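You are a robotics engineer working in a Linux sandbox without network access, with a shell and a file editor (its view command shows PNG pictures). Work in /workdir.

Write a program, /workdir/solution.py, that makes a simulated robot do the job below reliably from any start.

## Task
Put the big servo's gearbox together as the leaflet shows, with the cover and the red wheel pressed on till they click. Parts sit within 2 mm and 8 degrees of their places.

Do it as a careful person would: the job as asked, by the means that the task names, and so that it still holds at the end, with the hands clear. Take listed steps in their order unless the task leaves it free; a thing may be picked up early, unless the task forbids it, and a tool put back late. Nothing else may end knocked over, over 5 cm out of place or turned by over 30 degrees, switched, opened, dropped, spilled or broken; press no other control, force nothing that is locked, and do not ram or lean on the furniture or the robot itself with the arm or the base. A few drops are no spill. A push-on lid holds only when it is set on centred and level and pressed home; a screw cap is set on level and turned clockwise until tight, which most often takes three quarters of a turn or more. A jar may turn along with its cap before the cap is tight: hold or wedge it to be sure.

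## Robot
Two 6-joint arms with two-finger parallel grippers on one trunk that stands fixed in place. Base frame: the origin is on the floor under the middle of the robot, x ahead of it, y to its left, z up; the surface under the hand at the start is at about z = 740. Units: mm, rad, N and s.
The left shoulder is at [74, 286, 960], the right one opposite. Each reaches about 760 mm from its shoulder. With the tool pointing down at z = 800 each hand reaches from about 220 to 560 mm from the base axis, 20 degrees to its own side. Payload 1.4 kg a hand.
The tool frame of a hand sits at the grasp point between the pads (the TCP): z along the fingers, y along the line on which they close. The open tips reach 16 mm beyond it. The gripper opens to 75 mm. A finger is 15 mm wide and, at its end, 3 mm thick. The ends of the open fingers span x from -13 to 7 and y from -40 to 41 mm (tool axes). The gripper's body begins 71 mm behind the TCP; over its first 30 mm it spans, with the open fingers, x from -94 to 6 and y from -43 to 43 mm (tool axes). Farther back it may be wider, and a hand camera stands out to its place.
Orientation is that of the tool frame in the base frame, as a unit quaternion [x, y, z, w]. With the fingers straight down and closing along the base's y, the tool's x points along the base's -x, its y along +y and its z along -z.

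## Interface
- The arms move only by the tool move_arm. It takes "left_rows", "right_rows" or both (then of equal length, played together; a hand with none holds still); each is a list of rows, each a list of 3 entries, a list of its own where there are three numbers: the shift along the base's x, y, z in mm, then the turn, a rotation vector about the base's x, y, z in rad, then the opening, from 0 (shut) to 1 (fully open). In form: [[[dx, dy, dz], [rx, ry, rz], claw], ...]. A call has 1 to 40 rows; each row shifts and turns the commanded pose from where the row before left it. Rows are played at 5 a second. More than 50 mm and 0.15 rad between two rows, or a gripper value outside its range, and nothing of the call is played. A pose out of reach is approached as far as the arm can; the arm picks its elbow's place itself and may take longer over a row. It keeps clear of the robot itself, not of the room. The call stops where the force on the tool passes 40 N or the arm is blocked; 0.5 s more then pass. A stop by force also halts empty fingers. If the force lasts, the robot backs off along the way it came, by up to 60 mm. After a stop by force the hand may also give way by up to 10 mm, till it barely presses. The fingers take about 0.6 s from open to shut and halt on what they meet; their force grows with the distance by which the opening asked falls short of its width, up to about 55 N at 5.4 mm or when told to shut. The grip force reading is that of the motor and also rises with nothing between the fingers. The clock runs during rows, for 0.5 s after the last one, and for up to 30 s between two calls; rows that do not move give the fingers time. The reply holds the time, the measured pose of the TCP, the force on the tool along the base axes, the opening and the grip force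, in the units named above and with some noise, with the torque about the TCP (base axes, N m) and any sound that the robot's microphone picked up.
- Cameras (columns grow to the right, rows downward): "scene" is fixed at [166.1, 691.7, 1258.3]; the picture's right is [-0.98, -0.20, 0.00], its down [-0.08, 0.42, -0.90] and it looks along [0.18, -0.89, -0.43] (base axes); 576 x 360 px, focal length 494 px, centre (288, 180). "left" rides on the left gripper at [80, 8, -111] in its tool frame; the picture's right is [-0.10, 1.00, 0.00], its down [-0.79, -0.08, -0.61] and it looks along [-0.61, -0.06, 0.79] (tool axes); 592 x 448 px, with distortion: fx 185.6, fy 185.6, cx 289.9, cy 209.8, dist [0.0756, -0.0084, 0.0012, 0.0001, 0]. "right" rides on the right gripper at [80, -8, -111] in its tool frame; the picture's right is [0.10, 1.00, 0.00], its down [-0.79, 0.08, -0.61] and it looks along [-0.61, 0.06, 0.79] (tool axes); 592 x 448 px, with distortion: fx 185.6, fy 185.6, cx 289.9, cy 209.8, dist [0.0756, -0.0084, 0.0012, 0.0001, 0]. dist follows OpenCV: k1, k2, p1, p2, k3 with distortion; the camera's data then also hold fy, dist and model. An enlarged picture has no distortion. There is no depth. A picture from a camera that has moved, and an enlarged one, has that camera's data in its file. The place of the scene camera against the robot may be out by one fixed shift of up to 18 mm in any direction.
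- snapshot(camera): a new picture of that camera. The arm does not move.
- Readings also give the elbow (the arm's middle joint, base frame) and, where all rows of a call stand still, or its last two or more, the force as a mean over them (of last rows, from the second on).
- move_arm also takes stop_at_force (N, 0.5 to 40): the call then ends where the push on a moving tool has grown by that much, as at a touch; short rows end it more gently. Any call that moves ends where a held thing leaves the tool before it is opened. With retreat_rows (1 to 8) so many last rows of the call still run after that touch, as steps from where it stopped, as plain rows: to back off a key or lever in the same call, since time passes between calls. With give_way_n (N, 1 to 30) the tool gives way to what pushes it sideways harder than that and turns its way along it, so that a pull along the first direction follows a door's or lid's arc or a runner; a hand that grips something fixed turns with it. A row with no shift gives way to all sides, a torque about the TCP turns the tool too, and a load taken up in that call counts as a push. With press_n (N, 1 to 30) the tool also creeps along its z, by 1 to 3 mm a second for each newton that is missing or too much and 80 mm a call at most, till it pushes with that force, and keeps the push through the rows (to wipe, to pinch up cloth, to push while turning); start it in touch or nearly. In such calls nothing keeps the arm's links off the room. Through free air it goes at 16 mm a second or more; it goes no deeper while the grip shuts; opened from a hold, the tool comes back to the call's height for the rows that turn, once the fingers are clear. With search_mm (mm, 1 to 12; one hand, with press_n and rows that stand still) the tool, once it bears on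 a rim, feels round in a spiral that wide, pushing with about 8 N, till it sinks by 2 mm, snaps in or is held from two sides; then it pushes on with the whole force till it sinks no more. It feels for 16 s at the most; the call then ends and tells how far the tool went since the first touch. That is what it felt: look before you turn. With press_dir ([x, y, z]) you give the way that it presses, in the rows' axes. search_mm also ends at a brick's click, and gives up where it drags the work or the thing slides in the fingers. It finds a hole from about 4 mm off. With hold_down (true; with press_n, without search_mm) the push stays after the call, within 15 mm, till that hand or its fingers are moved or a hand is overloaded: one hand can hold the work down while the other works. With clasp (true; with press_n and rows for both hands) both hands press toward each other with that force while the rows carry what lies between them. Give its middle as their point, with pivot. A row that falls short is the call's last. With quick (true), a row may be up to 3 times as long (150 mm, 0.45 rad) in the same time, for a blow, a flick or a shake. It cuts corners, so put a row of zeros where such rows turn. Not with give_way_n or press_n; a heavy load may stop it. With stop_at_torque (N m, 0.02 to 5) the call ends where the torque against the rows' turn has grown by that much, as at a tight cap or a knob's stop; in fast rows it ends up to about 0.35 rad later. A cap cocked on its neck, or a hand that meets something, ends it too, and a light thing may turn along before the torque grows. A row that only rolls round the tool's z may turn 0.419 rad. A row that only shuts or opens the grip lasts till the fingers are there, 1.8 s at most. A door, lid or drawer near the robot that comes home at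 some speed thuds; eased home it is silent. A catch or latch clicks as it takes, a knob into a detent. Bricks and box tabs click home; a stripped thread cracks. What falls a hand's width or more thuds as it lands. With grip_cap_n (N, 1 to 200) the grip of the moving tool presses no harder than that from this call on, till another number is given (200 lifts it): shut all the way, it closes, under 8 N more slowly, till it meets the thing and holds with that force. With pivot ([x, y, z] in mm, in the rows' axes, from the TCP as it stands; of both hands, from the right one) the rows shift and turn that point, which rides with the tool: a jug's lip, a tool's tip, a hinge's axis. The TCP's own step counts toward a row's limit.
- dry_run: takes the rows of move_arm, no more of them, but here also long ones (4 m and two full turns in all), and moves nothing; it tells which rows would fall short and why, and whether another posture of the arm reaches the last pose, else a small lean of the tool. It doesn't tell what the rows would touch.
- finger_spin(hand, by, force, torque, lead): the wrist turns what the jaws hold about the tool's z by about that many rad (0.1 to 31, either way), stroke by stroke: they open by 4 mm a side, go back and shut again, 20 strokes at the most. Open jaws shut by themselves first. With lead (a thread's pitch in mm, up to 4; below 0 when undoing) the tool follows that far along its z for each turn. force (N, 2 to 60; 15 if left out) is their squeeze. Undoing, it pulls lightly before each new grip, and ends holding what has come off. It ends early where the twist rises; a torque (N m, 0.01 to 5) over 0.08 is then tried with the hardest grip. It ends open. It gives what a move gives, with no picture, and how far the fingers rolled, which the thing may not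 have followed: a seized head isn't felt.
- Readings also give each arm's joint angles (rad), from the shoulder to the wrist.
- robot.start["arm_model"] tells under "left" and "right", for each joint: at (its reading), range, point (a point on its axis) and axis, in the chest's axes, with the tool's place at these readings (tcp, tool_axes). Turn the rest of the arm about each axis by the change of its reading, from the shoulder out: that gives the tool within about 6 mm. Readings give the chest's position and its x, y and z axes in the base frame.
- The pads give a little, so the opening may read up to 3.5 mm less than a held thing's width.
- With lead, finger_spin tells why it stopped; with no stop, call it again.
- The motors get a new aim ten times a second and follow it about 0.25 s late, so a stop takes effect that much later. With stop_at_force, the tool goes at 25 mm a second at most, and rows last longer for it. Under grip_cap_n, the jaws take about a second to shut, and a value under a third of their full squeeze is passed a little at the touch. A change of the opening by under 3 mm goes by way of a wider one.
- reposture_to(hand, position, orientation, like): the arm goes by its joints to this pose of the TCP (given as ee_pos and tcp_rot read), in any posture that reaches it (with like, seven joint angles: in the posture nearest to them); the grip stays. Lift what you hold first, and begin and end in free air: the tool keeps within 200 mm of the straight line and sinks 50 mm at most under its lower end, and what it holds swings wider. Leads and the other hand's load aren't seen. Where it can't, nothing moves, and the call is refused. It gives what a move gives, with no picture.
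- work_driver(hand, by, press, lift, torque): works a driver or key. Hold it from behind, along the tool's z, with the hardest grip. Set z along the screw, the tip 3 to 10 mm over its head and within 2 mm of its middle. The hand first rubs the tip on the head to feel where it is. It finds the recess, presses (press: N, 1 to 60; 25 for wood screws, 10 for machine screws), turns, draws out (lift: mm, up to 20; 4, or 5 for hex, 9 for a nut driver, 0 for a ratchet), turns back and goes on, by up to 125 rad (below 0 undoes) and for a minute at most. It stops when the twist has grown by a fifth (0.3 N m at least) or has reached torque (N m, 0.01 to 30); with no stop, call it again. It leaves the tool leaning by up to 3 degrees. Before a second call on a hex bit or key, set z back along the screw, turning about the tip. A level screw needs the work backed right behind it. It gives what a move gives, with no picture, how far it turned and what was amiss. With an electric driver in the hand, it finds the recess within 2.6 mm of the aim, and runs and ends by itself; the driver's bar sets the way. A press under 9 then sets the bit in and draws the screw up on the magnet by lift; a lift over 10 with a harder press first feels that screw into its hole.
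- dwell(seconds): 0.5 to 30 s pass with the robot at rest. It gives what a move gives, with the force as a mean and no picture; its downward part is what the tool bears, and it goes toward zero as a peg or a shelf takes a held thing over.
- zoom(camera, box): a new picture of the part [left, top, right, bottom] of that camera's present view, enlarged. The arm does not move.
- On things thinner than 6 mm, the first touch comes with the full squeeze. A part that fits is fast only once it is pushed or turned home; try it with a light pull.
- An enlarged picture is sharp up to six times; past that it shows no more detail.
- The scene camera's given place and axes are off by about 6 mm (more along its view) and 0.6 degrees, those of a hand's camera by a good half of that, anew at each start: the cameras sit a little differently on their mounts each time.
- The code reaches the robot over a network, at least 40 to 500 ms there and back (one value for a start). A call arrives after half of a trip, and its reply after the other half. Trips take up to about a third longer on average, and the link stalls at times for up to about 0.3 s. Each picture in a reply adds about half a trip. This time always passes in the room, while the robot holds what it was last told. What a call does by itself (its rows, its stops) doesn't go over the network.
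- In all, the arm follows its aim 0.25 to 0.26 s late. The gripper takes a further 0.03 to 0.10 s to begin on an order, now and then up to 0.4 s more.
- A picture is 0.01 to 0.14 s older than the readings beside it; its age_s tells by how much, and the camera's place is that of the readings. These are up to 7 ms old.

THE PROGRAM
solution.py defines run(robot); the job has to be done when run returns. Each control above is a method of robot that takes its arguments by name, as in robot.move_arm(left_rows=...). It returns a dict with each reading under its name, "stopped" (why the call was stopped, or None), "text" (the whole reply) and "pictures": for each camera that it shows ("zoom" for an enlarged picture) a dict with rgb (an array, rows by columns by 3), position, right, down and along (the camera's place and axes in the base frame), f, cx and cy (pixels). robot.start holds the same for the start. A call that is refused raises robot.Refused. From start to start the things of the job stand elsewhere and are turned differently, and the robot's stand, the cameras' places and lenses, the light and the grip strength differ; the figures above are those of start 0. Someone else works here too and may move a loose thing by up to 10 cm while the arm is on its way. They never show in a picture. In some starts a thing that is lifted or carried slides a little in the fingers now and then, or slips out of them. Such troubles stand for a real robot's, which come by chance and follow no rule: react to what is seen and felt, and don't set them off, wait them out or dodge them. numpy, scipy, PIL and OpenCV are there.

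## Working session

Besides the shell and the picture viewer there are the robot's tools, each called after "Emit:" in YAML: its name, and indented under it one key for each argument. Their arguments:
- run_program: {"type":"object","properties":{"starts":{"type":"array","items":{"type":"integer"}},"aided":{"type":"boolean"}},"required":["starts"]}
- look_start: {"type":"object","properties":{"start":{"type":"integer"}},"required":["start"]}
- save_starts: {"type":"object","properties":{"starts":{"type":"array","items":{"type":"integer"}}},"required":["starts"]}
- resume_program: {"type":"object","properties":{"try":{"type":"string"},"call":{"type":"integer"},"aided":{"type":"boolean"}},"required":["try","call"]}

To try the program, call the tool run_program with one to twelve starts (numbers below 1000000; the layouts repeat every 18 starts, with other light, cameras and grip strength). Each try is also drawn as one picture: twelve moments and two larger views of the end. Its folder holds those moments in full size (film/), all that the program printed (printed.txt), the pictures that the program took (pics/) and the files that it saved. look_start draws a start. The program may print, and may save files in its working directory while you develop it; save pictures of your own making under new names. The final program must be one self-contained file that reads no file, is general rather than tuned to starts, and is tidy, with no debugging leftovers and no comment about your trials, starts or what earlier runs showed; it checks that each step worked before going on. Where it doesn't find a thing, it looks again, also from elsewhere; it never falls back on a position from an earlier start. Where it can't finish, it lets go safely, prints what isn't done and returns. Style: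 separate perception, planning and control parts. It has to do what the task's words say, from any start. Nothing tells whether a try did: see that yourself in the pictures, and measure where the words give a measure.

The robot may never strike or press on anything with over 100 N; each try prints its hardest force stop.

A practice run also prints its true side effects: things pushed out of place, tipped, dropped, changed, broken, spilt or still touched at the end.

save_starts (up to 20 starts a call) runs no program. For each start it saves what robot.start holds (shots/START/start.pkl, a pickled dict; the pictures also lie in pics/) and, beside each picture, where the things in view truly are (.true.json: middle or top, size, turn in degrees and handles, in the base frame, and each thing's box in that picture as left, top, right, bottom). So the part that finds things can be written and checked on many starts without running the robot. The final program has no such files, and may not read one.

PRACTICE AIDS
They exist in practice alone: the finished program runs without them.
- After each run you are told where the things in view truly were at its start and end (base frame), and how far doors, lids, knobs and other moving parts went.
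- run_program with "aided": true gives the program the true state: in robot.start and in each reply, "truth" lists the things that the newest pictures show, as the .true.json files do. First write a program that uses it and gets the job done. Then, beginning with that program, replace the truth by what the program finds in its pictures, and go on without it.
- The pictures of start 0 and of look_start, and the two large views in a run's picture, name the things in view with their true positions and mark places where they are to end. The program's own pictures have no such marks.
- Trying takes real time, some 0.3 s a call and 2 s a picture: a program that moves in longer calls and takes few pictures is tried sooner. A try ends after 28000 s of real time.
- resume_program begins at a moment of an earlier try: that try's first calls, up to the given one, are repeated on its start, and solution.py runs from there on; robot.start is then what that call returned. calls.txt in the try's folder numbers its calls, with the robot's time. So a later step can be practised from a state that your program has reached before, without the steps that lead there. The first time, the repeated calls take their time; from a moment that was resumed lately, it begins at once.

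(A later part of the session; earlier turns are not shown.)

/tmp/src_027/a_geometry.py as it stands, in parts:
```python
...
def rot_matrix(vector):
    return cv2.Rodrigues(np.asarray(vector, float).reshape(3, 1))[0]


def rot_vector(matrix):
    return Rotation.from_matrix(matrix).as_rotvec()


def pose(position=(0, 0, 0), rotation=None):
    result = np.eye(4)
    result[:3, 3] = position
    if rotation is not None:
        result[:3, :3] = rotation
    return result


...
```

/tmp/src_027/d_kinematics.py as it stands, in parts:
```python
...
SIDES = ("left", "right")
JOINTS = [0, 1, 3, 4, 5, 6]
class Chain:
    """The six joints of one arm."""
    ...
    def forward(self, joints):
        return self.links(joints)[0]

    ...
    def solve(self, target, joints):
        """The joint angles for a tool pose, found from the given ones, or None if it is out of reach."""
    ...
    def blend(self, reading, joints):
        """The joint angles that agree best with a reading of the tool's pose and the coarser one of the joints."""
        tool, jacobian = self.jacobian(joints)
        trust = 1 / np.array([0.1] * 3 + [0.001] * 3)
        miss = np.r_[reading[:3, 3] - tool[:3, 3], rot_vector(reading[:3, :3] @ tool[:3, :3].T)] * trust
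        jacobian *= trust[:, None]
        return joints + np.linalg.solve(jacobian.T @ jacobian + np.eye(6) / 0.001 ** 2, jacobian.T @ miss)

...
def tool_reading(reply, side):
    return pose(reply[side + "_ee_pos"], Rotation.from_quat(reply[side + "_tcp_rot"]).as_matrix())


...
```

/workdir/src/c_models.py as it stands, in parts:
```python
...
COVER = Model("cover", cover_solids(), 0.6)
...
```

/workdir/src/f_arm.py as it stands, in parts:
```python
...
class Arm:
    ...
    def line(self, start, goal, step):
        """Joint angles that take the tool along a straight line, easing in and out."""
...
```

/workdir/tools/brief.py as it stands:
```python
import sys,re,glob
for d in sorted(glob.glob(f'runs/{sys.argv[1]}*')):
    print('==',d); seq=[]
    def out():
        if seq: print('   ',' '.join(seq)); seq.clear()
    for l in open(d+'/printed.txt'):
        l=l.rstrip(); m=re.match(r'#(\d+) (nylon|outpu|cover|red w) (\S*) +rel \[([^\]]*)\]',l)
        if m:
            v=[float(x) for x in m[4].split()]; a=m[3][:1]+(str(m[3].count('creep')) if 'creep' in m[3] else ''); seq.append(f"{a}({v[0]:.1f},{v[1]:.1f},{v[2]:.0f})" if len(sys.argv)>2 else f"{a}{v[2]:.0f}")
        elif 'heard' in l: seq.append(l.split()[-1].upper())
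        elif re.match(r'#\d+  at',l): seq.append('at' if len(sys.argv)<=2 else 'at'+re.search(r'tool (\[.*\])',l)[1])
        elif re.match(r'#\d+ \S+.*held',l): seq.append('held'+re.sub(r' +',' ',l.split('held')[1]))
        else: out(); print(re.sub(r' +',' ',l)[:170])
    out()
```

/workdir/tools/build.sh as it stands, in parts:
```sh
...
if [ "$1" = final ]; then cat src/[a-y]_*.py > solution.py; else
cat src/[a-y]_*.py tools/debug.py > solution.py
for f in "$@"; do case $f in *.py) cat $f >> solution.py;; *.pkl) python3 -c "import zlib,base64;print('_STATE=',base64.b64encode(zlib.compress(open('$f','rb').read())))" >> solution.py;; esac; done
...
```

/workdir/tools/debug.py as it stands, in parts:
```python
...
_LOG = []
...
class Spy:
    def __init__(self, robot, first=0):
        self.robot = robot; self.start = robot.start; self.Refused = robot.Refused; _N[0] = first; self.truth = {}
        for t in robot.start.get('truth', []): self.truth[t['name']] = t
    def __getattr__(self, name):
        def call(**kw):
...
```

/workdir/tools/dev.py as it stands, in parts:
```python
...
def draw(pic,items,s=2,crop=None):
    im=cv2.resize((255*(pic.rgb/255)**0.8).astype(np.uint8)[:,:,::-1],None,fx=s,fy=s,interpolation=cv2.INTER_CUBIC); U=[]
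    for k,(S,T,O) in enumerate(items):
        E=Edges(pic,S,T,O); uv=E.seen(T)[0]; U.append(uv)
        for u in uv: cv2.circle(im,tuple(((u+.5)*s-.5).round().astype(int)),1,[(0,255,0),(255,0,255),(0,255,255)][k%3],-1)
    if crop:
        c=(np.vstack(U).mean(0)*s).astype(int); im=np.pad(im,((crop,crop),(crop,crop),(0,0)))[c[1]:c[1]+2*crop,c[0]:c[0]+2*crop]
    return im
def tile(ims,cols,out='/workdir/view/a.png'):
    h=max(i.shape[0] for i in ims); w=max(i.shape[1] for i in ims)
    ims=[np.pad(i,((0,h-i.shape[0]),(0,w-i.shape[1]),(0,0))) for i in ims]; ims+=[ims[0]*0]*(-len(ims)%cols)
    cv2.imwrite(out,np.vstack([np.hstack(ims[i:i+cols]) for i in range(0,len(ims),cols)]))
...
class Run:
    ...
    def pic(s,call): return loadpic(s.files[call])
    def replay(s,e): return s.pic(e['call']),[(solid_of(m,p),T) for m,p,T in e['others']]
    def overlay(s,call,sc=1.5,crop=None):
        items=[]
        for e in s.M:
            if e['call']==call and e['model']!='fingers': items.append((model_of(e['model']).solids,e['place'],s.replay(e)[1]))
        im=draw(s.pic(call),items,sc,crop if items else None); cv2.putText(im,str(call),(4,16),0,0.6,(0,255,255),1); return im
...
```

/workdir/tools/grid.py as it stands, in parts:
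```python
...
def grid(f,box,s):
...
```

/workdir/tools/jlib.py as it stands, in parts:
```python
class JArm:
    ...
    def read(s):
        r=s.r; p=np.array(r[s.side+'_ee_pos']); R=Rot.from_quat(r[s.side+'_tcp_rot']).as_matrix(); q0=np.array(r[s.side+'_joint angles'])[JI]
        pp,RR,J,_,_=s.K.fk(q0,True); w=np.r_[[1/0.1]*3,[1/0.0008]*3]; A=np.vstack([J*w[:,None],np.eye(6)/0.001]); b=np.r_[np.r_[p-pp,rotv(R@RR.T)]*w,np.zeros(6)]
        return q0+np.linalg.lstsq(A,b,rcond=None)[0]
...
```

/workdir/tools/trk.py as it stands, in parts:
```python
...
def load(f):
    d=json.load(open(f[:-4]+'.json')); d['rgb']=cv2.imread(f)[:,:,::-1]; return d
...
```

```bash
cd /workdir; python3 tools/brief.py 029 v | cut -c1-1500
```

```text
== runs/029_start42
#26 calibrated left [-30. -2. 8. -10. 8. -11. 1. 0. 0. 2. -3. -0.] [495. 83. 740.] 91 n 7
#45 calibrated right [ 34. -2. -0. -65. 67. 9. -1. -0. -3. 5. 1. 1.] [493. 78. 739.] 92 n 12
#45 PLAN nylon gear at [567. 50.] yaw -0: left cost 4.1 pitch -0.36 yaw -26->-26
the nylon gear is not where it was
#63 PLAN nylon gear at [593. 134.] yaw 0: left cost 3.0 pitch -0.36 yaw -17->-26
    at[10.9  4.4 70.8] at[-2.9 -0.8 31. ] at[ 0.4  0.1 19. ] at[ 2.   0.  18.4] at[ 1.1  0.4 18.6] at[ 0.7  0.4 18.7]
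the fingers have missed the nylon gear
#89 PLAN nylon gear at [600. 136.] yaw 0: left cost 3.6 pitch -0.36 yaw -17->-26
    at[26.8 -2.4 76.3] at[10.3 -1.6 37.9] at[-3.9 -1.3 20.3] at[-1.8 -1.3 20.1] at[ 7.5 -1.  23.8] at[ 5.6 -0.8 23.4] held [ -5.47 0.09 -23.16] [-20.5 -1.1] w 7.7 0.76 g(-2.8,-10.6,114) g(-0.3,-2.6,87) g(0.7,-1.0,69) c4(-1.0,-1.7,69) e(0.4,0.8,56) e(0.4,0.7,52)
#136 SEATED nylon gear True t 219 [ 0.3 0.5 -0.7 -0.1 0. -0.2] 0.90 0.97
#136 PLAN output gear at [368. -23.] yaw 1: left cost 1.0 pitch -0.24 yaw -46->-28
    at[15.3  2.5 77.3] at[ 9.7  2.5 45.5] at[ 3.5  2.3 30.6] held [ -3.15 -0.24 -29.98] [-14. 0.4] w 7.2 0.94 g(5.2,-0.6,98) g(3.6,0.4,77) g(-1.5,-2.7,69) c4(-1.6,-1.8,68) e(-0.1,0.6,60) e(0.4,0.8,52)
#173 SEATED output gear True t 267 [ 0.2 0.6 -0.7 0.1 0.2 0.1] 0.80 0.98
#173 PLAN cover at [389. 78.] yaw -144: left cost 1.8 pitch -0.12 yaw 36->272
    at[ 3.   4.4 74. ] at[-0.9  2.4 37.8] at[-1.1  2.2 24.2] held [ 0.78 -0.27 -23.42] [-7.3 0.9] w 37.2 0.99 g(3.3,-0.9,100) g(4.7,2.3,75) g(3.9,3.1,69) g(2.7,3.5,76) g(-0.6,-1.8,68) c10(-2.8,-5.1,63) g(-1.2,-2.1,78) g(-1.1,0.4,66) c2(1.3,-3.0,63) g(1.1,-2.7,79) g(0.8,-2.3,85) g(-7.2,-6.9,72) c5(-0.3,-3.6,68) c2(-1.8,-2.5,68) e(-1.3,-1.8,61) e(-1.3,-1.8,61) g(-0.7,0.2,75) g(-5.3,-1.3,68) c6(1.4,-1.5,62) g(3.1,1.1,77) g(-4.9,0.1,66) c6(1.7,-1.9,61) g(3.5,1.6,76) g(-4.1,0.8,68) c5(0.9,-3.4,65) c5(-0.2,-2.0,65) e(1.8,0.6,55) e(1.7,0.5,55) w(1.0,0.1,49) SNAP
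#304 SEATED cover True t 432 [ 1.3 0.1 1.9 -0. -1.1 -0.6] 0.92 0.94
#304 PLAN red wheel at [532. -46.] yaw -0: right cost 4.4 pitch -0.48 yaw 28->40
    at[30.4 -0.9 71.8] at[11.5 -0.8 35.7] at[10.5 -0.7 24. ] at[ 5.9 -0.7 22.7] at[ 3.6 -0.7 20.7] held [ -3.3 0.23 -20.84] [-26.5 -0.6] w 28.5 0.99 g(2.3,2.1,118) g(3.2,0.6,100) g(1.9,-1.5,87) c10(0.5,-1.2,87) e(-0.8,0.0,77) SNAP e(0.3,-0.6,71)
#359 SEATED red wheel True t 513 [-0.1 0. -0.5 0.3 -0.1 0. ] 0.82 0.97
The gearbox is together.
== runs/029_start46
#25 calibrated left [ 17. -5. 2. -56. -13. -58. 0. 1. 2. 4. 1. 2.] [497. 111. 740.] 89 n 7
#54 calibrated right [-13. 1. 4. -32. 25. -25. 0. -2. 11. 11. 6. 2.] [499. 115. 739.] 90 n 14
#54 PLAN nylon gear at [422. 145.] yaw 0: left cost 0.5 pitch -0.12 yaw -23->-22
    at[ 8.5 -3.4 70.8]
the nylon gear is not where it was
#66 PLAN nylon gear at [423. 144.] yaw 1: left cost 0.5 pitch -0.12 yaw -3->-22
    at[ 5.6  4.  73. ] at[ 1.7  0.7 36.8] at[-1.8 -0.1 21.9] held [ 1.7 0.05 -21.54] [-7.2 -0.4] w 7.9 0.72 g(0.8,1.7,98) g(-2.0,0.1,79) g(1.4,-3.1,71) c3(-1.0,-2.1,71) e(0.6,1.3,59) e(0.5,1.4,52)
#102 SEATED nylon gear True t 182 [ 0.3 0.8 -0.1 0. -0.1 0.1] 0.90 0.99
#102 PLAN output gear at [373. 117.] yaw -2: left cost 1.0 pitch -0.24 yaw -30->-24
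    at[18.3 -3.3 79.4] at[ 5.6 -0.1 44.2] at[ 2.1 -0.1 30.6] held [ -1.77 0.05 -30.78] [-13.2 -0.4] w 7.2 0.96 g(-0.0,1.4,98) g(-0.9,-0.2,78) g(-1.1,-1.0,67) e(-0.1,0.9,60) e(0.3,0.7,52)
#135 SEATED output gear True t 233 [ 0.2 0.5 -0.8 0.1 0.1 -0.1] 0.76 0.97
#144 PLAN cover at [527. -1.] yaw 61: right cost 12.6 pitch -0.36 yaw 61->90 RELAY [308. 0.] 90
    at[23.6  3.8 80.2] at[ 7.3  1.6 39.5] at[ 3.   1.8 25.5] held [ -2.96 0.06 -25.46] [-20.2 -0.2] w 37.0 0.74
#172 PLAN cover at [312. 3.] yaw 89: left cost 1.0 pitch -0.12 yaw 269->270
    at[-0.2 -2.3 73.7] at[-1.9 -1.3 39. ] at[-0.4 -2.3 24.9] held [ -0.26 -0.07 -28.32] [-6.1 0.2] w 37.3 0.99 g(1.3,-3.3,98) g(1.8,-2.0,81) g(-1.8,-6.7,71) c2(-2.3,-2.5,71) c2(-1.9,-3.4,71) e(0.5,1.9,55) e(0.5,1.6,55) w(1.6,0.2,49) SNAP
#217 SEATED cover True t 377 [ 0.8 -0.1 1.3 0.2 -0.5 0.1] 0.90 0.97
#217 PLAN red wheel at [379. -62.] yaw 4: left cost 1.0 pitch -0.24 yaw -49->-24
    at[10.7 -1.2 68.3] at[ 3.5 -1.3 36.3] at[ 1.5 -1.  21.7] held [ -1.09 -0.12 -22.03] [-13.4 0.1] w 28.5 0.99 g(1.2,4.7,98) g(-0.1,1.1,99) g(-2.1,-3.3,93) e(0.2,1.2,76) SNAP e(-0.3,-0.5,72)
#251 SEATED red wheel True t 433 [ 0. 0.4 -0.4 0.1 0.1 0.4] 0.74 0.95
The gearbox is together.
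== runs/029_start53
#24 calibrated right [-20. 2. 5. -21. 0. 2. 1. 2. -2. -2. 4. -0.] [494. -33. 740.] 90 n 7
#40 calibrated left [ 8. -1. 3. -34. 32. 11. -3. 3. -1. 11. -8. -3.] [494. -32. 739.] 90 n 12
#40 PLAN nylon gear at [ 459. -148.] yaw -0: right cost 2.1 pitch -0.24 yaw 21->33
    at[25.4 -3.3 71.2] at[14.  -1.4 36.8] at[-1.1  0.5 21.6] held [ 1.5 0.16 -20.99] [-10.8 -0.8] w 7.7 0.80 g(0.9,-3.0,101) g(-2.9,2.9,68) g(1.8,-3.6,71) c1(1.3,-2.6,71) e(-0.8,0.7,59) e(-0.7,0.7,56) e(-0.5,0.3,52)
#77 SEATED nylon gear True t 143 [-0.3 0.2 -0.3 0. 0. 0.3] 0.96 1.00
#77 PLAN output gear at [420. 8.] yaw -1: right cost 1.4 pitch -0.24 yaw 41->31
the output gear is not where it was
#87 PLAN output gear at [347. 12.] yaw 10: right cost 1.4 pitch -0.24 yaw 47->31
    at[12.8  4.2 78.9] at[ 3.9  2.6 43. ] at[ 3.   0.9 29.5] held [ -2.63 -0.04 -29.59] [-12.6 0.2] w 7.4 0.90 g(1.6,-1.3,100) g(0.9,-0.5,81) g(1.2,-2.2,72) c2(1.7,-2.9,72) e(-0.4,0.4,55) e(-0.3,0.3,51)
#123 SEATED output gear True t 217 [-0.2 0.2 -1.2 -0.1 -0.2 -1.5] 0.95 0.99
#123 PLAN cover at [431. 157.] yaw -160: left cost 5.7 pitch -0.48 yaw 20->270
    at[33.8 -4.4 65.5] at[19.2 -4.  34.1] at[ 8.3 -0.7 23.9] at[ 7.7 -0.8 23.9] at[ 6.8 -1.3 23.8] held [ -7.75 -0.17 -23.22] [-27. 0.2] w 37.0 0.80 g(2.1,-11.1,99) g(1.0,3.5,78) g(-3.0,-4.0,69) c4(-2.4,-1.8,69) c2(-1.4,-2.6,68) e(1.1,0.7,55) e(1.0,0.6,55) w(0.8,-1.0,55) e(0.6,-1.3,55) w(0.3,-1.1,55) e(0.2,-1.1,55) w(4.9,-0.5,50) e(4.7,-0.2,50) w(4.7,-0.2,49) e(4.6,-0.6,49) w(4.7,-0.5,50) e(4.7,-0.3,50) g(3.3,1.8,75) g(0.5,-0.9,63) g(2.4,1.6,74) g(1.2,-0.4,62) g(3.1,2.0,74) g(0.5,-1.9,63) g(2.0,-0.0,73) g(2.1,-0.1,85) g(-0.4,-2.2,64) c2(-0.2,-1.1,64) e(1.5,1.2,54) e(1.3,0.9,55) w(2.1,-0.4,54) e(1.7,-0.5,54) w(2.0,-0.3,54) e(1.5,-0.7,54) w(0.4,-1.4,54) e(0.3,-1.6,54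) w(5.1,-0.3,51) e(5.0,-0.2,49) e(4.8,-0.2,49) SNAP w(4.7,-0.3,49)
#248 SEATED cover True t 449 [ 2. 0. 1.4 -0.1 0.1 0. ] 0.95 0.95
#248 PLAN red wheel at [356. 74.] yaw 1: right cost 1.5 pitch -0.24 yaw 52->31
    at[ 8.4  5.4 71.2] at[ 1.5  3.6 31.3] at[ 1.6  3.  19.6] at[ 0.   1.9 19.8] held [ 0.08 -0.1 -19.75] [-12.9 1.2] w 28.0 0.99 g(-0.2,-2.0,116) g(0.9,-3.3,101) g(1.0,-3.4,87) c2(1.0,-2.0,88) SNAP e(0.3,-0.5,72)
#289 SEATED red wheel True t 524 [ 0. 0.2 -0.6 -0.1 -0. -0.2] 0.86 0.97
The gearbox is together.
```

Emit:
save_starts:
  starts: [42,46,53]

```text
shots/42: start.pkl, pics/000_scene.true.json, pics/000_right.true.json, pics/000_left.true.json
shots/46: start.pkl, pics/000_scene.true.json, pics/000_right.true.json, pics/000_left.true.json
shots/53: start.pkl, pics/000_scene.true.json, pics/000_right.true.json, pics/000_left.true.json
```

```bash
cd /workdir && python3 - <<'E'
s=open('tools/debug.py').read()
s=s.replace("self.truth = {}\n","self.truth = {}\n        _LOG.append(dict(kind='start', call=first, reply={k: v for k, v in robot.start.items() if k != 'pictures'}))\n",1)
open('tools/debug.py','w').write(s)
E
cat > tools/gores.py <<'E'
exec(open('/workdir/tools/dev.py').read())
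def start_of(R):
    if R.L[0]['kind']=='start': return R.L[0]['reply']
    return pickle.load(open(f"/workdir/shots/{R.d.split('start')[1]}/start.pkl",'rb'))
def moves(R,S):
    c=Chain(start_of(R),S); T=c.forward(c.home); prev=c.home; out=[]; cur=None
    for e in R.L:
        if e['kind'] not in('move_arm','dwell'): continue
        r=e['reply']; j=c.blend(tool_reading(r,S),np.array(r[S+'_joint angles'])[JOINTS])
        if e['kind']=='dwell':
            if cur is not None: cur['q']=j; cur['dw']+=1; prev=j
            continue
        cur=None
        if S+'_rows' not in e['kw']: continue
        rows=e['kw'][S+'_rows']; path=[]
        for x in rows: T=pose(T[:3,3]+x[0],rot_matrix(x[1])@T[:3,:3]); path.append(T)
        cur=dict(call=e['call'],n=len(rows),aim=c.solve(T,j),q=j,q0=prev,qr=j,dw=0,chain=c,path=path,w=r[S+'_grip_width']); out.append(cur); prev=j
    return out
if __name__=='__main__' and len(sys.argv)>2:
  R=Run(sys.argv[1]); lo,hi=(int(sys.argv[3]),int(sys.argv[4])) if len(sys.argv)>3 else (0,1e9)
  for m in moves(R,sys.argv[2]):
    if m['aim'] is not None and lo<=m['call']<=hi and (m['dw'] or len(sys.argv)>5): print(m['call'],m['n'],m['dw'],'aim-q',((m['aim']-m['q'])*1e3).round().astype(int)[:5],'moved',((m['q']-m['q0'])*1e3).round().astype(int)[:5],'q',m['q'][1:4].round(2))
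E
python3 tools/gores.py 029_start42 left
```

```text
3 6 1 aim-q [ -4 -20  16 -15  19] moved [-179 -182  234 -274  112] q [-0.07  1.76  1.23]
11 11 2 aim-q [ -6  30 -22  11 -13] moved [  -18  1107 -1094   120  -124] q [1.04 0.66 1.35]
16 13 2 aim-q [ -4 -11  -3  -2  12] moved [-63  37  37  18   9] q [1.07 0.7  1.37]
20 21 1 aim-q [  8 -21 -25  13 -10] moved [144  61  19 -31  -8] q [1.13 0.72 1.34]
23 13 2 aim-q [ -7 -32   4  -4   3] moved [ -66 -398  634 -624    2] q [0.74 1.35 0.71]
27 5 1 aim-q [ -2 -29 -29  18   2] moved [  2 -21 -48  72  -1] q [0.72 1.3  0.79]
29 15 1 aim-q [ -4 -13 -21   7 -13] moved [-933 -746  558  550    2] q [-0.03  1.86  1.34]
51 21 1 aim-q [  2 -15 -18   3  -4] moved [  914  1200 -1180  -407     7] q [1.17 0.68 0.93]
55 7 1 aim-q [   0   78 -123   67    0] moved [   1   37 -299  251    1] q [1.21 0.38 1.18]
58 13 1 aim-q [  1 -22  20  11  10] moved [   46 -1263  1337    72   111] q [-0.06  1.72  1.25]
67 18 1 aim-q [-3 39 -5 -5 -5] moved [-200 1175 -933 -359 -106] q [1.12 0.79 0.89]
70 7 1 aim-q [ -8  28 -18 -19 -15] moved [-11  84   1 -66  -7] q [1.2  0.79 0.83]
73 6 1 aim-q [ -4  20   9 -18 -15] moved [  2  21   2 -46  -5] q [1.22 0.79 0.78]
76 5 1 aim-q [ -3 -29  13 -10 -15] moved [  1  -3   3 -10   0] q [1.22 0.79 0.77]
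79 5 1 aim-q [ -2 -25   0  19 -12] moved [ 0 -1  2  3 -2] q [1.22 0.79 0.77]
82 5 1 aim-q [ -1 -22  -5  22   1] moved [-1 -4  8 -4  2] q [1.22 0.8  0.77]
87 9 1 aim-q [  1  -8 -43  27   5] moved [  -1   -3 -332  375    0] q [1.21 0.47 1.14]
90 6 1 aim-q [ -1 -30  -5  -2   4] moved [   1 -126   94  -50    0] q [1.09 0.57 1.09]
92 10 2 aim-q [ -1 -14  -2  -5   0] moved [   0   67  111 -152   -2] q [1.15 0.68 0.94]
96 8 1 aim-q [ -2  46 -16   3  -1] moved [   2   39   93 -120    1] q [1.19 0.77 0.82]
99 7 1 aim-q [ -1  34  -7 -15 -12] moved [  1  28  28 -30  -3] q [1.22 0.8  0.79]
102 5 1 aim-q [  1 -12  -3 -10   0] moved [ 0 -3 -2 -6  3] q [1.22 0.8  0.78]
105 5 1 aim-q [  0 -12   1  -4 -12] moved [  0   0 -23   0  -3] q [1.22 0.77 0.78]
108 5 1 aim-q [  0 -13  12  -6   0] moved [1 0 4 1 3] q [1.22 0.78 0.78]
112 8 1 aim-q [  2   0 -48  21   5] moved [  -2    9 -318  368   -1] q [1.23 0.46 1.15]
115 7 1 aim-q [  4 -38  20 -15  -8] moved [ 155 -539  849 -410  -12] q [0.69 1.31 0.74]
118 7 1 aim-q [  1  24  18 -16 -10] moved [  0  19  79 -72  -5] q [0.71 1.39 0.67]
121 7 1 aim-q [  0  25  10 -15   2] moved [  0  29  20 -34   3] q [0.73 1.41 0.64]
134 8 1 aim-q [ -1 -31 -23  10   7] moved [ -1 -53 -58 126  -1] q [0.72 1.35 0.74]
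137 5 1 aim-q [  0 -33 -25  14   6] moved [ -2 -16 -25  50   0] q [0.71 1.33 0.79]
139 14 1 aim-q [ -1  18  15 -15   7] moved [368  16 147 -82  16] q [0.72 1.47 0.71]
142 7 1 aim-q [ -4  23  20 -18   7] moved [  -2   54   46 -108    0] q [0.78 1.52 0.6 ]
145 7 1 aim-q [ -6  30   8 -10   6] moved [  0  23  29 -51   1] q [0.8  1.55 0.55]
149 9 1 aim-q [  5 -37 -20   9  10] moved [   0 -148 -159  317   -1] q [0.65 1.39 0.87]
152 8 1 aim-q [ -1  31 -36  20  12] moved [-332  191 -322  116   22] q [0.84 1.07 0.98]
155 6 1 aim-q [  6  25  10 -14 -10] moved [  6  32  27 -45 -10] q [0.87 1.09 0.94]
158 6 1 aim-q [  6  27  -5 -11 -13] moved [  6  16   1 -29   0] q [0.89 1.09 0.91]
171 8 1 aim-q [  2 -37 -25  15   5] moved [  0 -30 -92 131   0] q [0.89 1.01 1.03]
174 5 1 aim-q [  2 -33 -27  12   6] moved [  0  -8 -17  29   0] q [0.88 0.99 1.06]
176 18 1 aim-q [ 2 31 -5  2  5] moved [  39 -247  654 -252   73] q [0.64 1.64 0.81]
179 7 1 aim-q [-2 33 -7  1 15] moved [  -2   67   50 -113    5] q [0.7  1.69 0.7 ]
182 6 1 aim-q [-4 26  5 -8 16] moved [ -2  36   1 -32   6] q [0.74 1.69 0.66]
186 9 1 aim-q [ -3 -29 -29  13  -9] moved [  -3 -173 -161  333   -1] q [0.57 1.53 1.  ]
189 22 1 aim-q [ -4  17  -6  -4 -10] moved [ -16  358 -596  199 -182] q [0.93 0.93 1.2 ]
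192 6 1 aim-q [  2  20  10 -14 -13] moved [  5  21  63 -66  -1] q [0.95 0.99 1.13]
195 6 1 aim-q [  5  35 -32  -5 -12] moved [ 2 14 -2 -4 -2] q [0.96 0.99 1.13]
198 6 1 aim-q [  5 -38 -16   8  13] moved [  1 -16  -9  18   4] q [0.94 0.98 1.14]
201 6 1 aim-q [  3  28 -21   5  -9] moved [  1  42 -38  -1  -2] q [0.99 0.94 1.14]
215 7 1 aim-q [  5 -32 -31  12  15] moved [  1 -26 -13  41   2] q [0.95 0.96 1.14]
218 6 1 aim-q [ -4  26 -27   7 -14] moved [ -5  30   0  -5 -12] q [0.98 0.96 1.13]
224 7 1 aim-q [  5 -37 -26   9  10] moved [  0 -22 -26  43   2] q [0.96 0.95 1.15]
227 6 1 aim-q [  5 -37 -28  12  11] moved [  1 -14  -2   9   1] q [0.95 0.95 1.16]
230 7 1 aim-q [ -5  33 -20  -5 -15] moved [ -5  29   3 -48 -30] q [0.97 0.95 1.11]
246 9 1 aim-q [  3 -41 -18   5   8] moved [  3 -19 -35  56   1] q [0.98 0.92 1.18]
249 6 1 aim-q [ -6  28   5 -10 -13] moved [ -6  14   9 -29 -22] q [1.   0.93 1.15]
259 8 1 aim-q [  4 -35 -31  15   7] moved [  2 -23 -20  47   1] q [0.97 0.93 1.18]
262 6 1 aim-q [ -6  22 -16  -9 -11] moved [ -7  25   0 -31 -42] q [1.   0.93 1.15]
272 8 1 aim-q [  4 -37 -33  17   8] moved [  2 -23 -19  49   1] q [0.97 0.93 1.18]
275 6 1 aim-q [ -6  25 -18  -9 -13] moved [ -6  19   1 -27 -37] q [0.99 0.93 1.15]
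302 8 1 aim-q [  5 -37 -15   7   6] moved [  1 -45 -81 126   2] q [0.99 0.87 1.26]
305 5 1 aim-q [  5 -20 -19   9   9] moved [  1  -1 -34  56  -1] q [0.99 0.83 1.32]
307 21 1 aim-q [ -2 -28   2   6  12] moved [-1019  -957   929    83    66] q [0.03 1.76 1.4 ]
```

```bash
cd /workdir && cat > /tmp/t.py <<'E'
import sys; sys.argv=sys.argv[:1]
exec(open('/workdir/tools/gores.py').read())
for d,S in (('029_start42','left'),('029_start53','left'),('029_start46','right')):
    R=Run(d); c=Chain(start_of(R),S); print(d); seen=None
    for e in R.L:
        if e['kind']=='dwell':
            r=e['reply']; rough=np.array(r[S+'_joint angles'])[JOINTS]; T=tool_reading(r,S); j=c.blend(T,rough)
            if seen is None or np.abs(seen-j).max()>0.5:
                seen=j; print(e['call'],'rough-read',(c.forward(rough)[:3,3]-T[:3,3]).round(1),(rot_vector(c.forward(rough)[:3,:3]@T[:3,:3].T)*1e3).round(),'blend-read',(c.forward(j)[:3,3]-T[:3,3]).round(1),(rot_vector(c.forward(j)[:3,:3]@T[:3,:3].T)*1e3).round(),'exact-blend',((c.solve(T,j)-j)*1e3).round())
E
python3 /tmp/t.py
```

```text
029_start42
2 rough-read [-0.3  0.   0. ] [ 1.  1. -0.] blend-read [-0. -0.  0.] [0. 1. 0.] exact-blend [-0. -1.  1. -1. -0. -0.]
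12 rough-read [-0.1 -0.1 -0.5] [-1.  3. -1.] blend-read [ 0.1 -0.  -0. ] [-0.  2. -0.] exact-blend [ 0. -3.  6. -4.  1.  1.]
17 rough-read [-0.  -0.1  0.5] [ 1. -1. -0.] blend-read [-0. -0.  0.] [ 1. -0.  0.] exact-blend [-0.  0.  0. -0. -1. -0.]
21 rough-read [-0.  -0.   0.6] [-1. -0. -0.] blend-read [-0.  0.  0.] [-1.  0. -0.] exact-blend [ 0.  1. -1.  1.  1.  0.]
24 rough-read [-0.1 -0.1 -0.3] [-0.  2. -1.] blend-read [ 0. -0. -0.] [-0.  1. -1.] exact-blend [ 0. -1.  2. -2.  1.  1.]
30 rough-read [ 0.  -0.1  0.2] [-0.  2. -2.] blend-read [0.  0.  0.1] [-0.  1. -1.] exact-blend [-0. -1.  1. -1. -0.  0.]
52 rough-read [0.  0.2 0.1] [ 0. -1.  2.] blend-read [-0.  0.  0.] [ 0. -1.  1.] exact-blend [-0.  1. -2.  2. -1. -1.]
59 rough-read [-0.1 -0.1  0.3] [ 1. -1. -1.] blend-read [-0. -0.  0.] [ 1. -0. -0.] exact-blend [-1. -0.  1. -1. -1. -0.]
68 rough-read [-0.4  0.4 -0.1] [ 1. -0.  0.] blend-read [-0.1  0.   0. ] [-0. -2. -0.] exact-blend [-0.  3. -7.  5. -0.  0.]
116 rough-read [-0.3 -0.2  0.4] [1. 0. 2.] blend-read [-0. -0.  0.] [1. 0. 1.] exact-blend [-0. -0.  1. -1. -1. -1.]
177 rough-read [ 0.1 -0.6  0.5] [-0.  0. -2.] blend-read [ 0. -0.  0.] [ 1.  1. -1.] exact-blend [-0. -1.  3. -3. -0.  1.]
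190 rough-read [ 0.1 -0.2  0.4] [ 1. -1.  2.] blend-read [-0. -0.  0.] [ 1. -0.  1.] exact-blend [-0. -1.  1. -1. -1. -1.]
308 rough-read [-0.1  0.1  0.3] [-1.  1.  1.] blend-read [0.  0.  0.1] [-1.  1.  0.] exact-blend [ 0. -1.  1. -1.  0.  0.]
029_start53
2 rough-read [-0.4  0.1  0.1] [ 0. -2. -0.] blend-read [-0.1  0.  -0. ] [-0. -2.  0.] exact-blend [-0.  2. -2.  2. -1. -1.]
10 rough-read [-0.  -0.2  0.2] [-1. -1. -0.] blend-read [-0. -0.  0.] [-0. -1. -0.] exact-blend [ 0.  0. -0.  0.  1.  0.]
28 rough-read [-0.7  0.1 -0.5] [2. 3. 0.] blend-read [-0.  0.  0.] [0. 0. 0.] exact-blend [-0. -0.  1. -1. -0. -0.]
32 rough-read [-0.2 -0.1  0.4] [-1. -1.  2.] blend-read [-0.1  0.   0. ] [-1. -1.  1.] exact-blend [ 0.  3. -5.  3.  0. -1.]
35 rough-read [-0.2 -0.2 -0.3] [-0. -1. -0.] blend-read [-0.  0. -0.] [-0. -1.  0.] exact-blend [-0.  2. -4.  3. -0. -0.]
38 rough-read [-0.7 -0.2 -0.3] [-0.  0. -2.] blend-read [-0.1  0.  -0. ] [-1. -1. -0.] exact-blend [-0.  1. -3.  2. -0.  0.]
42 rough-read [0.1 0.1 0.2] [-0. -2.  1.] blend-read [-0.  0. -0.] [-0. -1.  0.] exact-blend [ 0.  1. -1.  1.  1.  0.]
129 rough-read [-0.  0. -0.] [ 1. -1. -1.] blend-read [-0.  0. -0.] [ 0. -1. -1.] exact-blend [-0.  0. -1.  1. -0.  1.]
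149 rough-read [-0.   0.   0.6] [ 1. -0. -1.] blend-read [0. 0. 0.] [ 1.  1. -1.] exact-blend [-0. -2.  5. -4. -0.  1.]
252 rough-read [-0.4 -0.2  0.3] [-1. -0.  1.] blend-read [-0.1 -0.   0. ] [-0. -0.  0.] exact-blend [ 0.  0. -0.  0.  0.  0.]
029_start46
2 rough-read [-0.   0.1  0.2] [-1.  0.  2.] blend-read [0. 0. 0.] [-1.  1.  1.] exact-blend [-0. -1.  1. -1. -0.  0.]
10 rough-read [-0.2  0.2 -0.3] [2. 1. 1.] blend-read [-0.  0. -0.] [ 0. -0.  0.] exact-blend [ 0.  0. -0.  0.  0.  0.]
31 rough-read [ 0.2 -0.1  0.5] [ 0. -1. -1.] blend-read [-0. -0.  0.] [-0. -0. -0.] exact-blend [-0. -0.  0. -0. -0. -1.]
35 rough-read [0.6 0.1 0.1] [-1. -1.  0.] blend-read [0.1 0.  0. ] [-1.  0.  0.] exact-blend [-0. -3.  5. -3. -1. -0.]
39 rough-read [-0.3  0.2 -0.1] [-1.  1.  1.] blend-read [0. 0. 0.] [-1.  1.  0.] exact-blend [-0. -3.  6. -4. -0.  0.]
43 rough-read [0.4 0.1 0.4] [-0. -1.  0.] blend-read [0. 0. 0.] [-1.  0.  0.] exact-blend [-0. -1.  1. -1. -1.  0.]
56 rough-read [0.  0.2 0.1] [-1.  1.  1.] blend-read [0. 0. 0.] [-1.  1.  0.] exact-blend [-1. -0.  0. -0. -1. -1.]
142 rough-read [-0.3 -0.1  0.5] [ 2. -1.  1.] blend-read [-0. -0.  0.] [ 1. -0.  0.] exact-blend [ 0.  1. -1.  0.  1.  1.]
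148 rough-read [-0.3  0.7  0.1] [0. 1. 1.] blend-read [0. 0. 0.] [-0.  1. -0.] exact-blend [ 0. -2.  4. -3.  0. -0.]
163 rough-read [ 0.2 -0.1  0. ] [-1.  0. -1.] blend-read [0. 0. 0.] [-1.  0. -0.] exact-blend [-0. -1.  1. -2. -1. -0.]
176 rough-read [0.3 0.3 0.3] [ 1. -1.  1.] blend-read [0. 0. 0.] [1. 1. 0.] exact-blend [ 0. -1.  1. -1.  0.  0.]
```

```bash
cd /workdir && cat > /tmp/t.py <<'E'
import sys; sys.argv=sys.argv[:1]
exec(open('/workdir/tools/gores.py').read())
import matplotlib; matplotlib.use('Agg'); import matplotlib.pyplot as plt
fig,ax=plt.subplots(4,6,figsize=(20,12)); k=0
for d in ('029_start42','029_start46','029_start53'):
  for S in SIDES:
    R=Run(d); M=[m for m in moves(R,S) if m['dw'] and m['aim'] is not None and m['aim'][2]>0.5]
    for m in M:
        mid=m['chain'].solve(m['path'][len(m['path'])//2-1],m['q']); m['late']=m['aim']-mid if mid is not None and m['n']>7 else m['q']-m['q0']
    for row,j in enumerate((1,2,3,0)):
        for m in M:
            t=m['late'][j]; tot=(m['q']-m['q0'])[j]
            if abs(t)>0.012 and t*tot>0: ax[row,k].scatter(m['call'],1e3*(m['aim']-m['q'])[j],c='r' if t>0 else 'b',s=6+60*min(abs(tot),0.5),marker='o' if m['q'][2]>1.1 else '^')
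        ax[row,k].set_title(f'{d[-2:]} {S} j{j}'); ax[row,k].grid(); ax[row,k].set_ylim((-55,55) if j else (-15,15))
    k+=1
plt.tight_layout(); plt.savefig('/workdir/view/a.png',dpi=70)
E
python3 /tmp/t.py
```

```text
Traceback (most recent call last):
  File "/tmp/t.py", line 3, in <module>
    import matplotlib; matplotlib.use('Agg'); import matplotlib.pyplot as plt
    ^^^^^^^^^^^^^^^^^
ModuleNotFoundError: No module named 'matplotlib'
```

View /workdir/view/a.png

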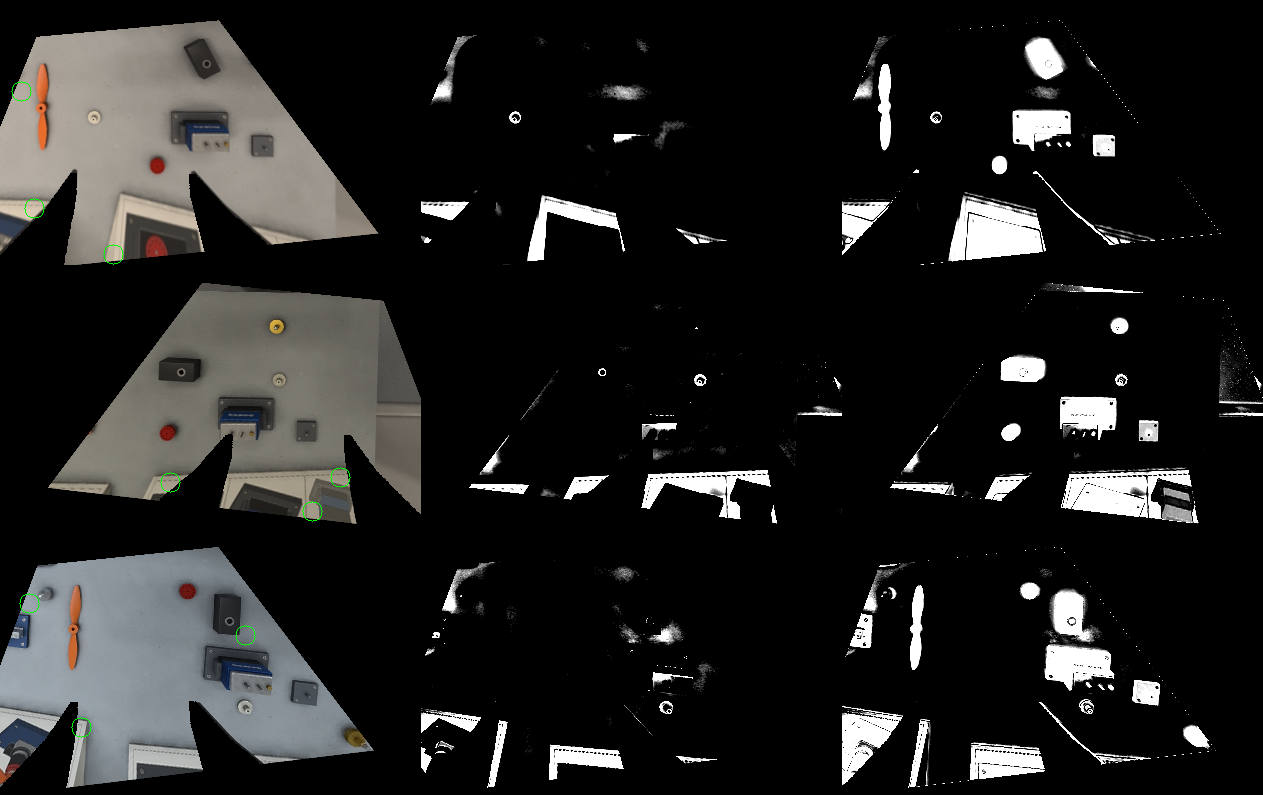

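```bash
cd /workdir && rm view/a.png; cat > /tmp/t.py <<'E'
import sys; sys.argv=sys.argv[:1]
exec(open('/workdir/tools/gores.py').read())
P={}
for k,(d,S) in enumerate([(d,S) for d in ('029_start42','029_start46','029_start53') for S in SIDES]):
    R=Run(d); M=[m for m in moves(R,S) if m['dw'] and m['aim'] is not None and m['aim'][2]>0.5]
    for m in M:
        mid=m['chain'].solve(m['path'][len(m['path'])//2-1],m['q']); m['late']=m['aim']-mid if mid is not None and m['n']>9 else m['q']-m['q0']
    for row,j in enumerate((1,2,3,0)):
        im=np.full((220,250,3),255,np.uint8); sc=2 if j else 6
        for v in range(-50,51,10): cv2.line(im,(0,110-v*sc),(250,110-v*sc),(220,220,220) if v else (0,0,0))
        for i,m in enumerate(M):
            t=m['late'][j]; tot=(m['q']-m['q0'])[j]
            if abs(t)>0.012 and t*tot>0: cv2.circle(im,(int(5+240*i/len(M)),int(110-sc*1e3*(m['aim']-m['q'])[j])),2+int(6*min(abs(tot),0.5)),(0,0,255) if t>0 else (255,0,0),-1 if m['q'][2]>1.1 else 1)
        cv2.putText(im,f'{d[-2:]} {S} j{j}',(2,12),0,0.4,(0,0,0)); cv2.rectangle(im,(0,0),(249,219),(0,0,0)); P[row,k]=im
tile([P[r,k] for r in range(4) for k in range(6)],6)
E
python3 /tmp/t.py
```

```text
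(no output)
```

View /workdir/view/a.png

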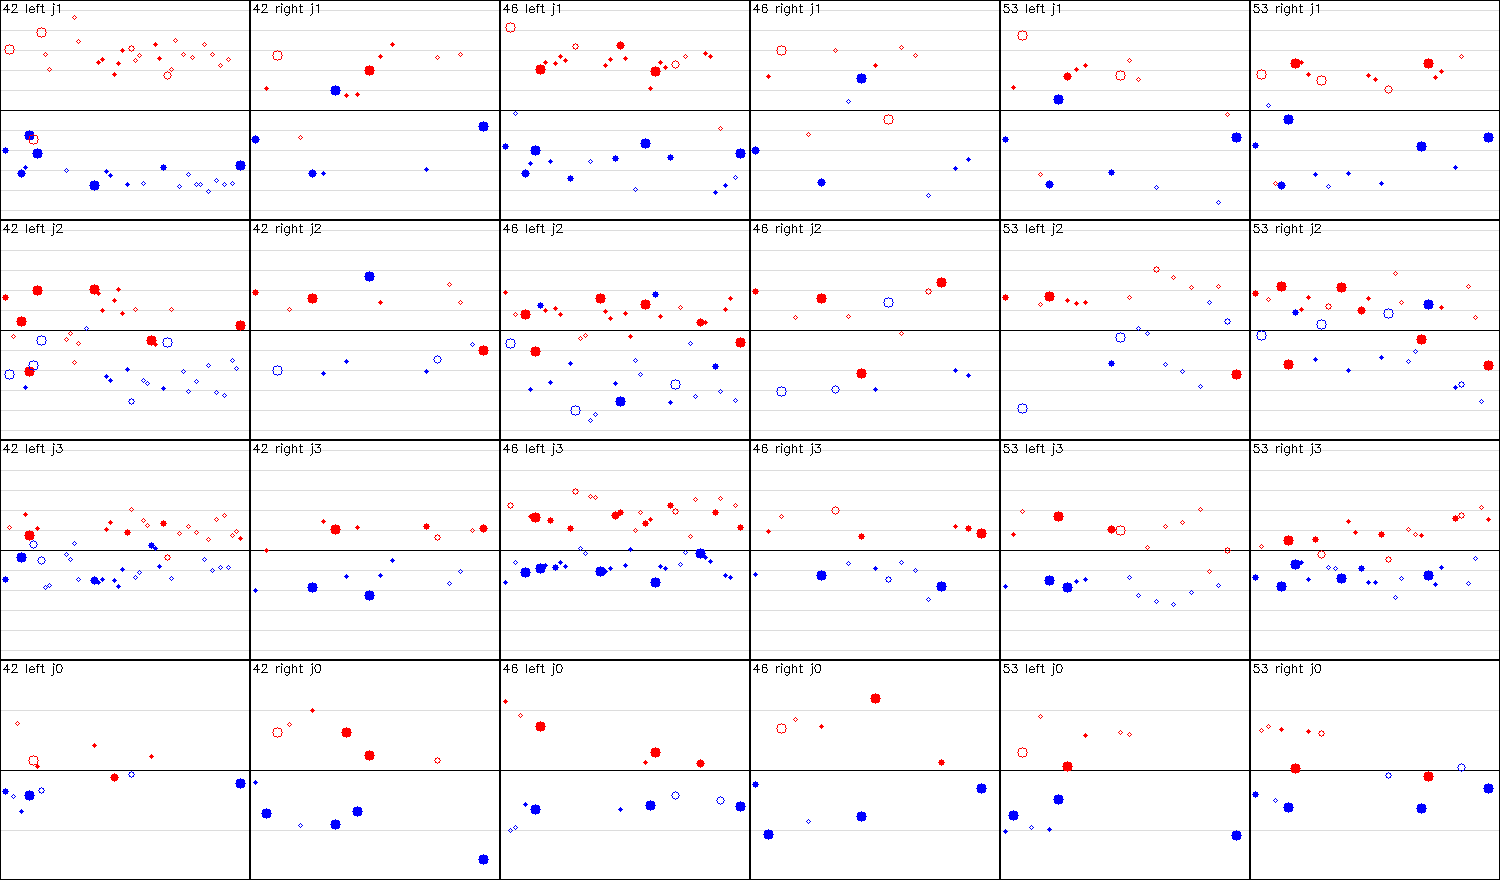

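```bash
cd /workdir && grep -nE "^#(1[5-9][0-9]|2[0-4][0-9]) cover" runs/029_start53/printed.txt | sed 's/^[0-9]*://' | awk '{$1=$1};1' | sed 's/creep,//g' | cut -c1-150 | awk 'NR%2==0'; cat > /tmp/t.py <<'E'
exec(open('/workdir/tools/dev.py').read())
R=Run('029_start53'); ims=[]
for c in (234,236):
    m=[e for e in R.M if e['call']==c and e['model']=='cover']
    for e in m: ims.append(draw(R.pic(c),[(COVER.solids,e['place'],R.replay(e)[1])],1.2))
R=Run('029_start46'); print([(e['call'],e['model'],round(e['share'],2)) for e in R.M if 56<e['call']<67])
c=[c for c in R.files if 58<c<66]; print(c)
ims+=[R.overlay(k,1.2) for k in c[:3]]
tile(ims,3)
E
python3 /tmp/t.py
```

```text
#153 cover go rel [ 1.04 3.45 77.57] tilt [-0. 0.8] yaw 0.1 F 1 held [ -8.97 -0.18 -27.88] [-24.7 -0. ] w 36.8 0.78 0.94
#161 cover creep rel [-2.37 -1.83 68.56] tilt [-0.3 0.4] yaw 0.3 F -0 held [ -8.95 -0.03 -27.9 ] [-24.7 -0.1] w 36.8 0.80 0.97
#166 cover ease rel [ 1.09 0.69 54.7 ] tilt [0.9 1.4] yaw 0.3 F 3 held [ -9.07 -0.03 -27.99] [-24.7 -0.1] w 36.8 0.68 0.98
#170 cover wiggle rel [ 0.76 -0.98 54.78] tilt [0.7 1.3] yaw 0.2 F 3 held [ -9.03 -0.15 -27.89] [-24.6 -0. ] w 36.8 0.68 0.98
#174 cover wiggle rel [ 0.29 -1.07 54.58] tilt [0.3 1.6] yaw 0.3 F 8 held [ -9.09 -0.14 -27.98] [-24.7 -0. ] w 36.8 0.68 0.98
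#178 cover wiggle rel [ 4.88 -0.47 49.75] tilt [2.6 2.2] yaw -0.1 F 5 held [-11.21 0.33 -25. ] [-26.4 0.4] w 36.8 0.52 0.80 0.96
#182 cover wiggle rel [ 4.66 -0.21 49.35] tilt [2.2 1.9] yaw -1.2 F 8 held [-11.25 -0.16 -24.98] [-26.4 0.5] w 36.8 0.68 0.95
#186 cover wiggle rel [ 4.69 -0.47 50.06] tilt [2.6 2.1] yaw -0.7 F 3 held [-11.18 0.16 -24.98] [-26.5 0.4] w 36.8 0.79 0.96
#191 cover go rel [ 3.29 1.82 74.7 ] tilt [2. 2.1] yaw 0.0 F -1 held [ -9.35 -0.08 -27.93] [-25.6 -0.1] w 36.8 0.84 0.98
#197 cover go rel [ 2.44 1.64 74.11] tilt [1. 1.3] yaw 0.0 F -1 held [ -9.31 -0.08 -27.97] [-25.5 -0. ] w 36.8 0.82 0.97
#203 cover go rel [ 3.1 1.98 73.74] tilt [1.1 1.3] yaw 0.1 F -2 held [ -9.34 -0.09 -27.98] [-25.6 -0. ] w 36.8 0.83 0.96
#209 cover go rel [ 2.03 -0.01 72.81] tilt [0.8 0.9] yaw 0.1 F -1 held [ -9.34 -0.11 -27.99] [-25.6 -0. ] w 36.8 0.83 0.97
#215 cover go rel [-0.38 -2.22 63.95] tilt [0.1 0.4] yaw -0.1 F -0 held [ -9.26 -0.2 -27.98] [-25.6 0. ] w 36.8 0.86 0.98
#220 cover ease rel [ 1.54 1.21 54.44] tilt [0.7 1.6] yaw 0.0 F 2 held [ -9.36 -0.06 -28.03] [-25.5 -0. ] w 36.8 0.81 0.98
#224 cover wiggle rel [ 2.09 -0.36 54.47] tilt [0.7 1.5] yaw 0.1 F 2 held [ -9.3 -0.16 -27.99] [-25.6 0. ] w 36.8 0.83 0.99
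#228 cover wiggle rel [ 1.99 -0.3 54.43] tilt [0.5 1.7] yaw 0.0 F 3 held [ -9.3 -0.18 -27.99] [-25.6 0. ] w 36.8 0.84 0.99
#232 cover wiggle rel [ 0.44 -1.4 54.34] tilt [0.1 1.5] yaw 0.2 F 5 held [ -9.39 -0.08 -28.05] [-25.5 -0. ] w 36.8 0.81 0.99
#236 cover wiggle rel [ 5.11 -0.35 50.55] tilt [1.5 2.6] yaw -0.2 F 0 held [-11.21 0.29 -25.05] [-26.6 0.4] w 36.8 0.61 0.78 0.95
#240 cover ease rel [ 4.8 -0.24 49.17] tilt [1.5 2.7] yaw -0.8 F 4 held [-11.19 -0. -25.04] [-26.6 0.5] w 36.8 0.79 0.92
[(59, 'nylon gear', np.float64(0.62)), (59, 'nylon gear', np.float64(1.0)), (62, 'nylon gear', np.float64(0.45)), (66, 'nylon gear', np.float64(1.0))]
[59, 62]
```

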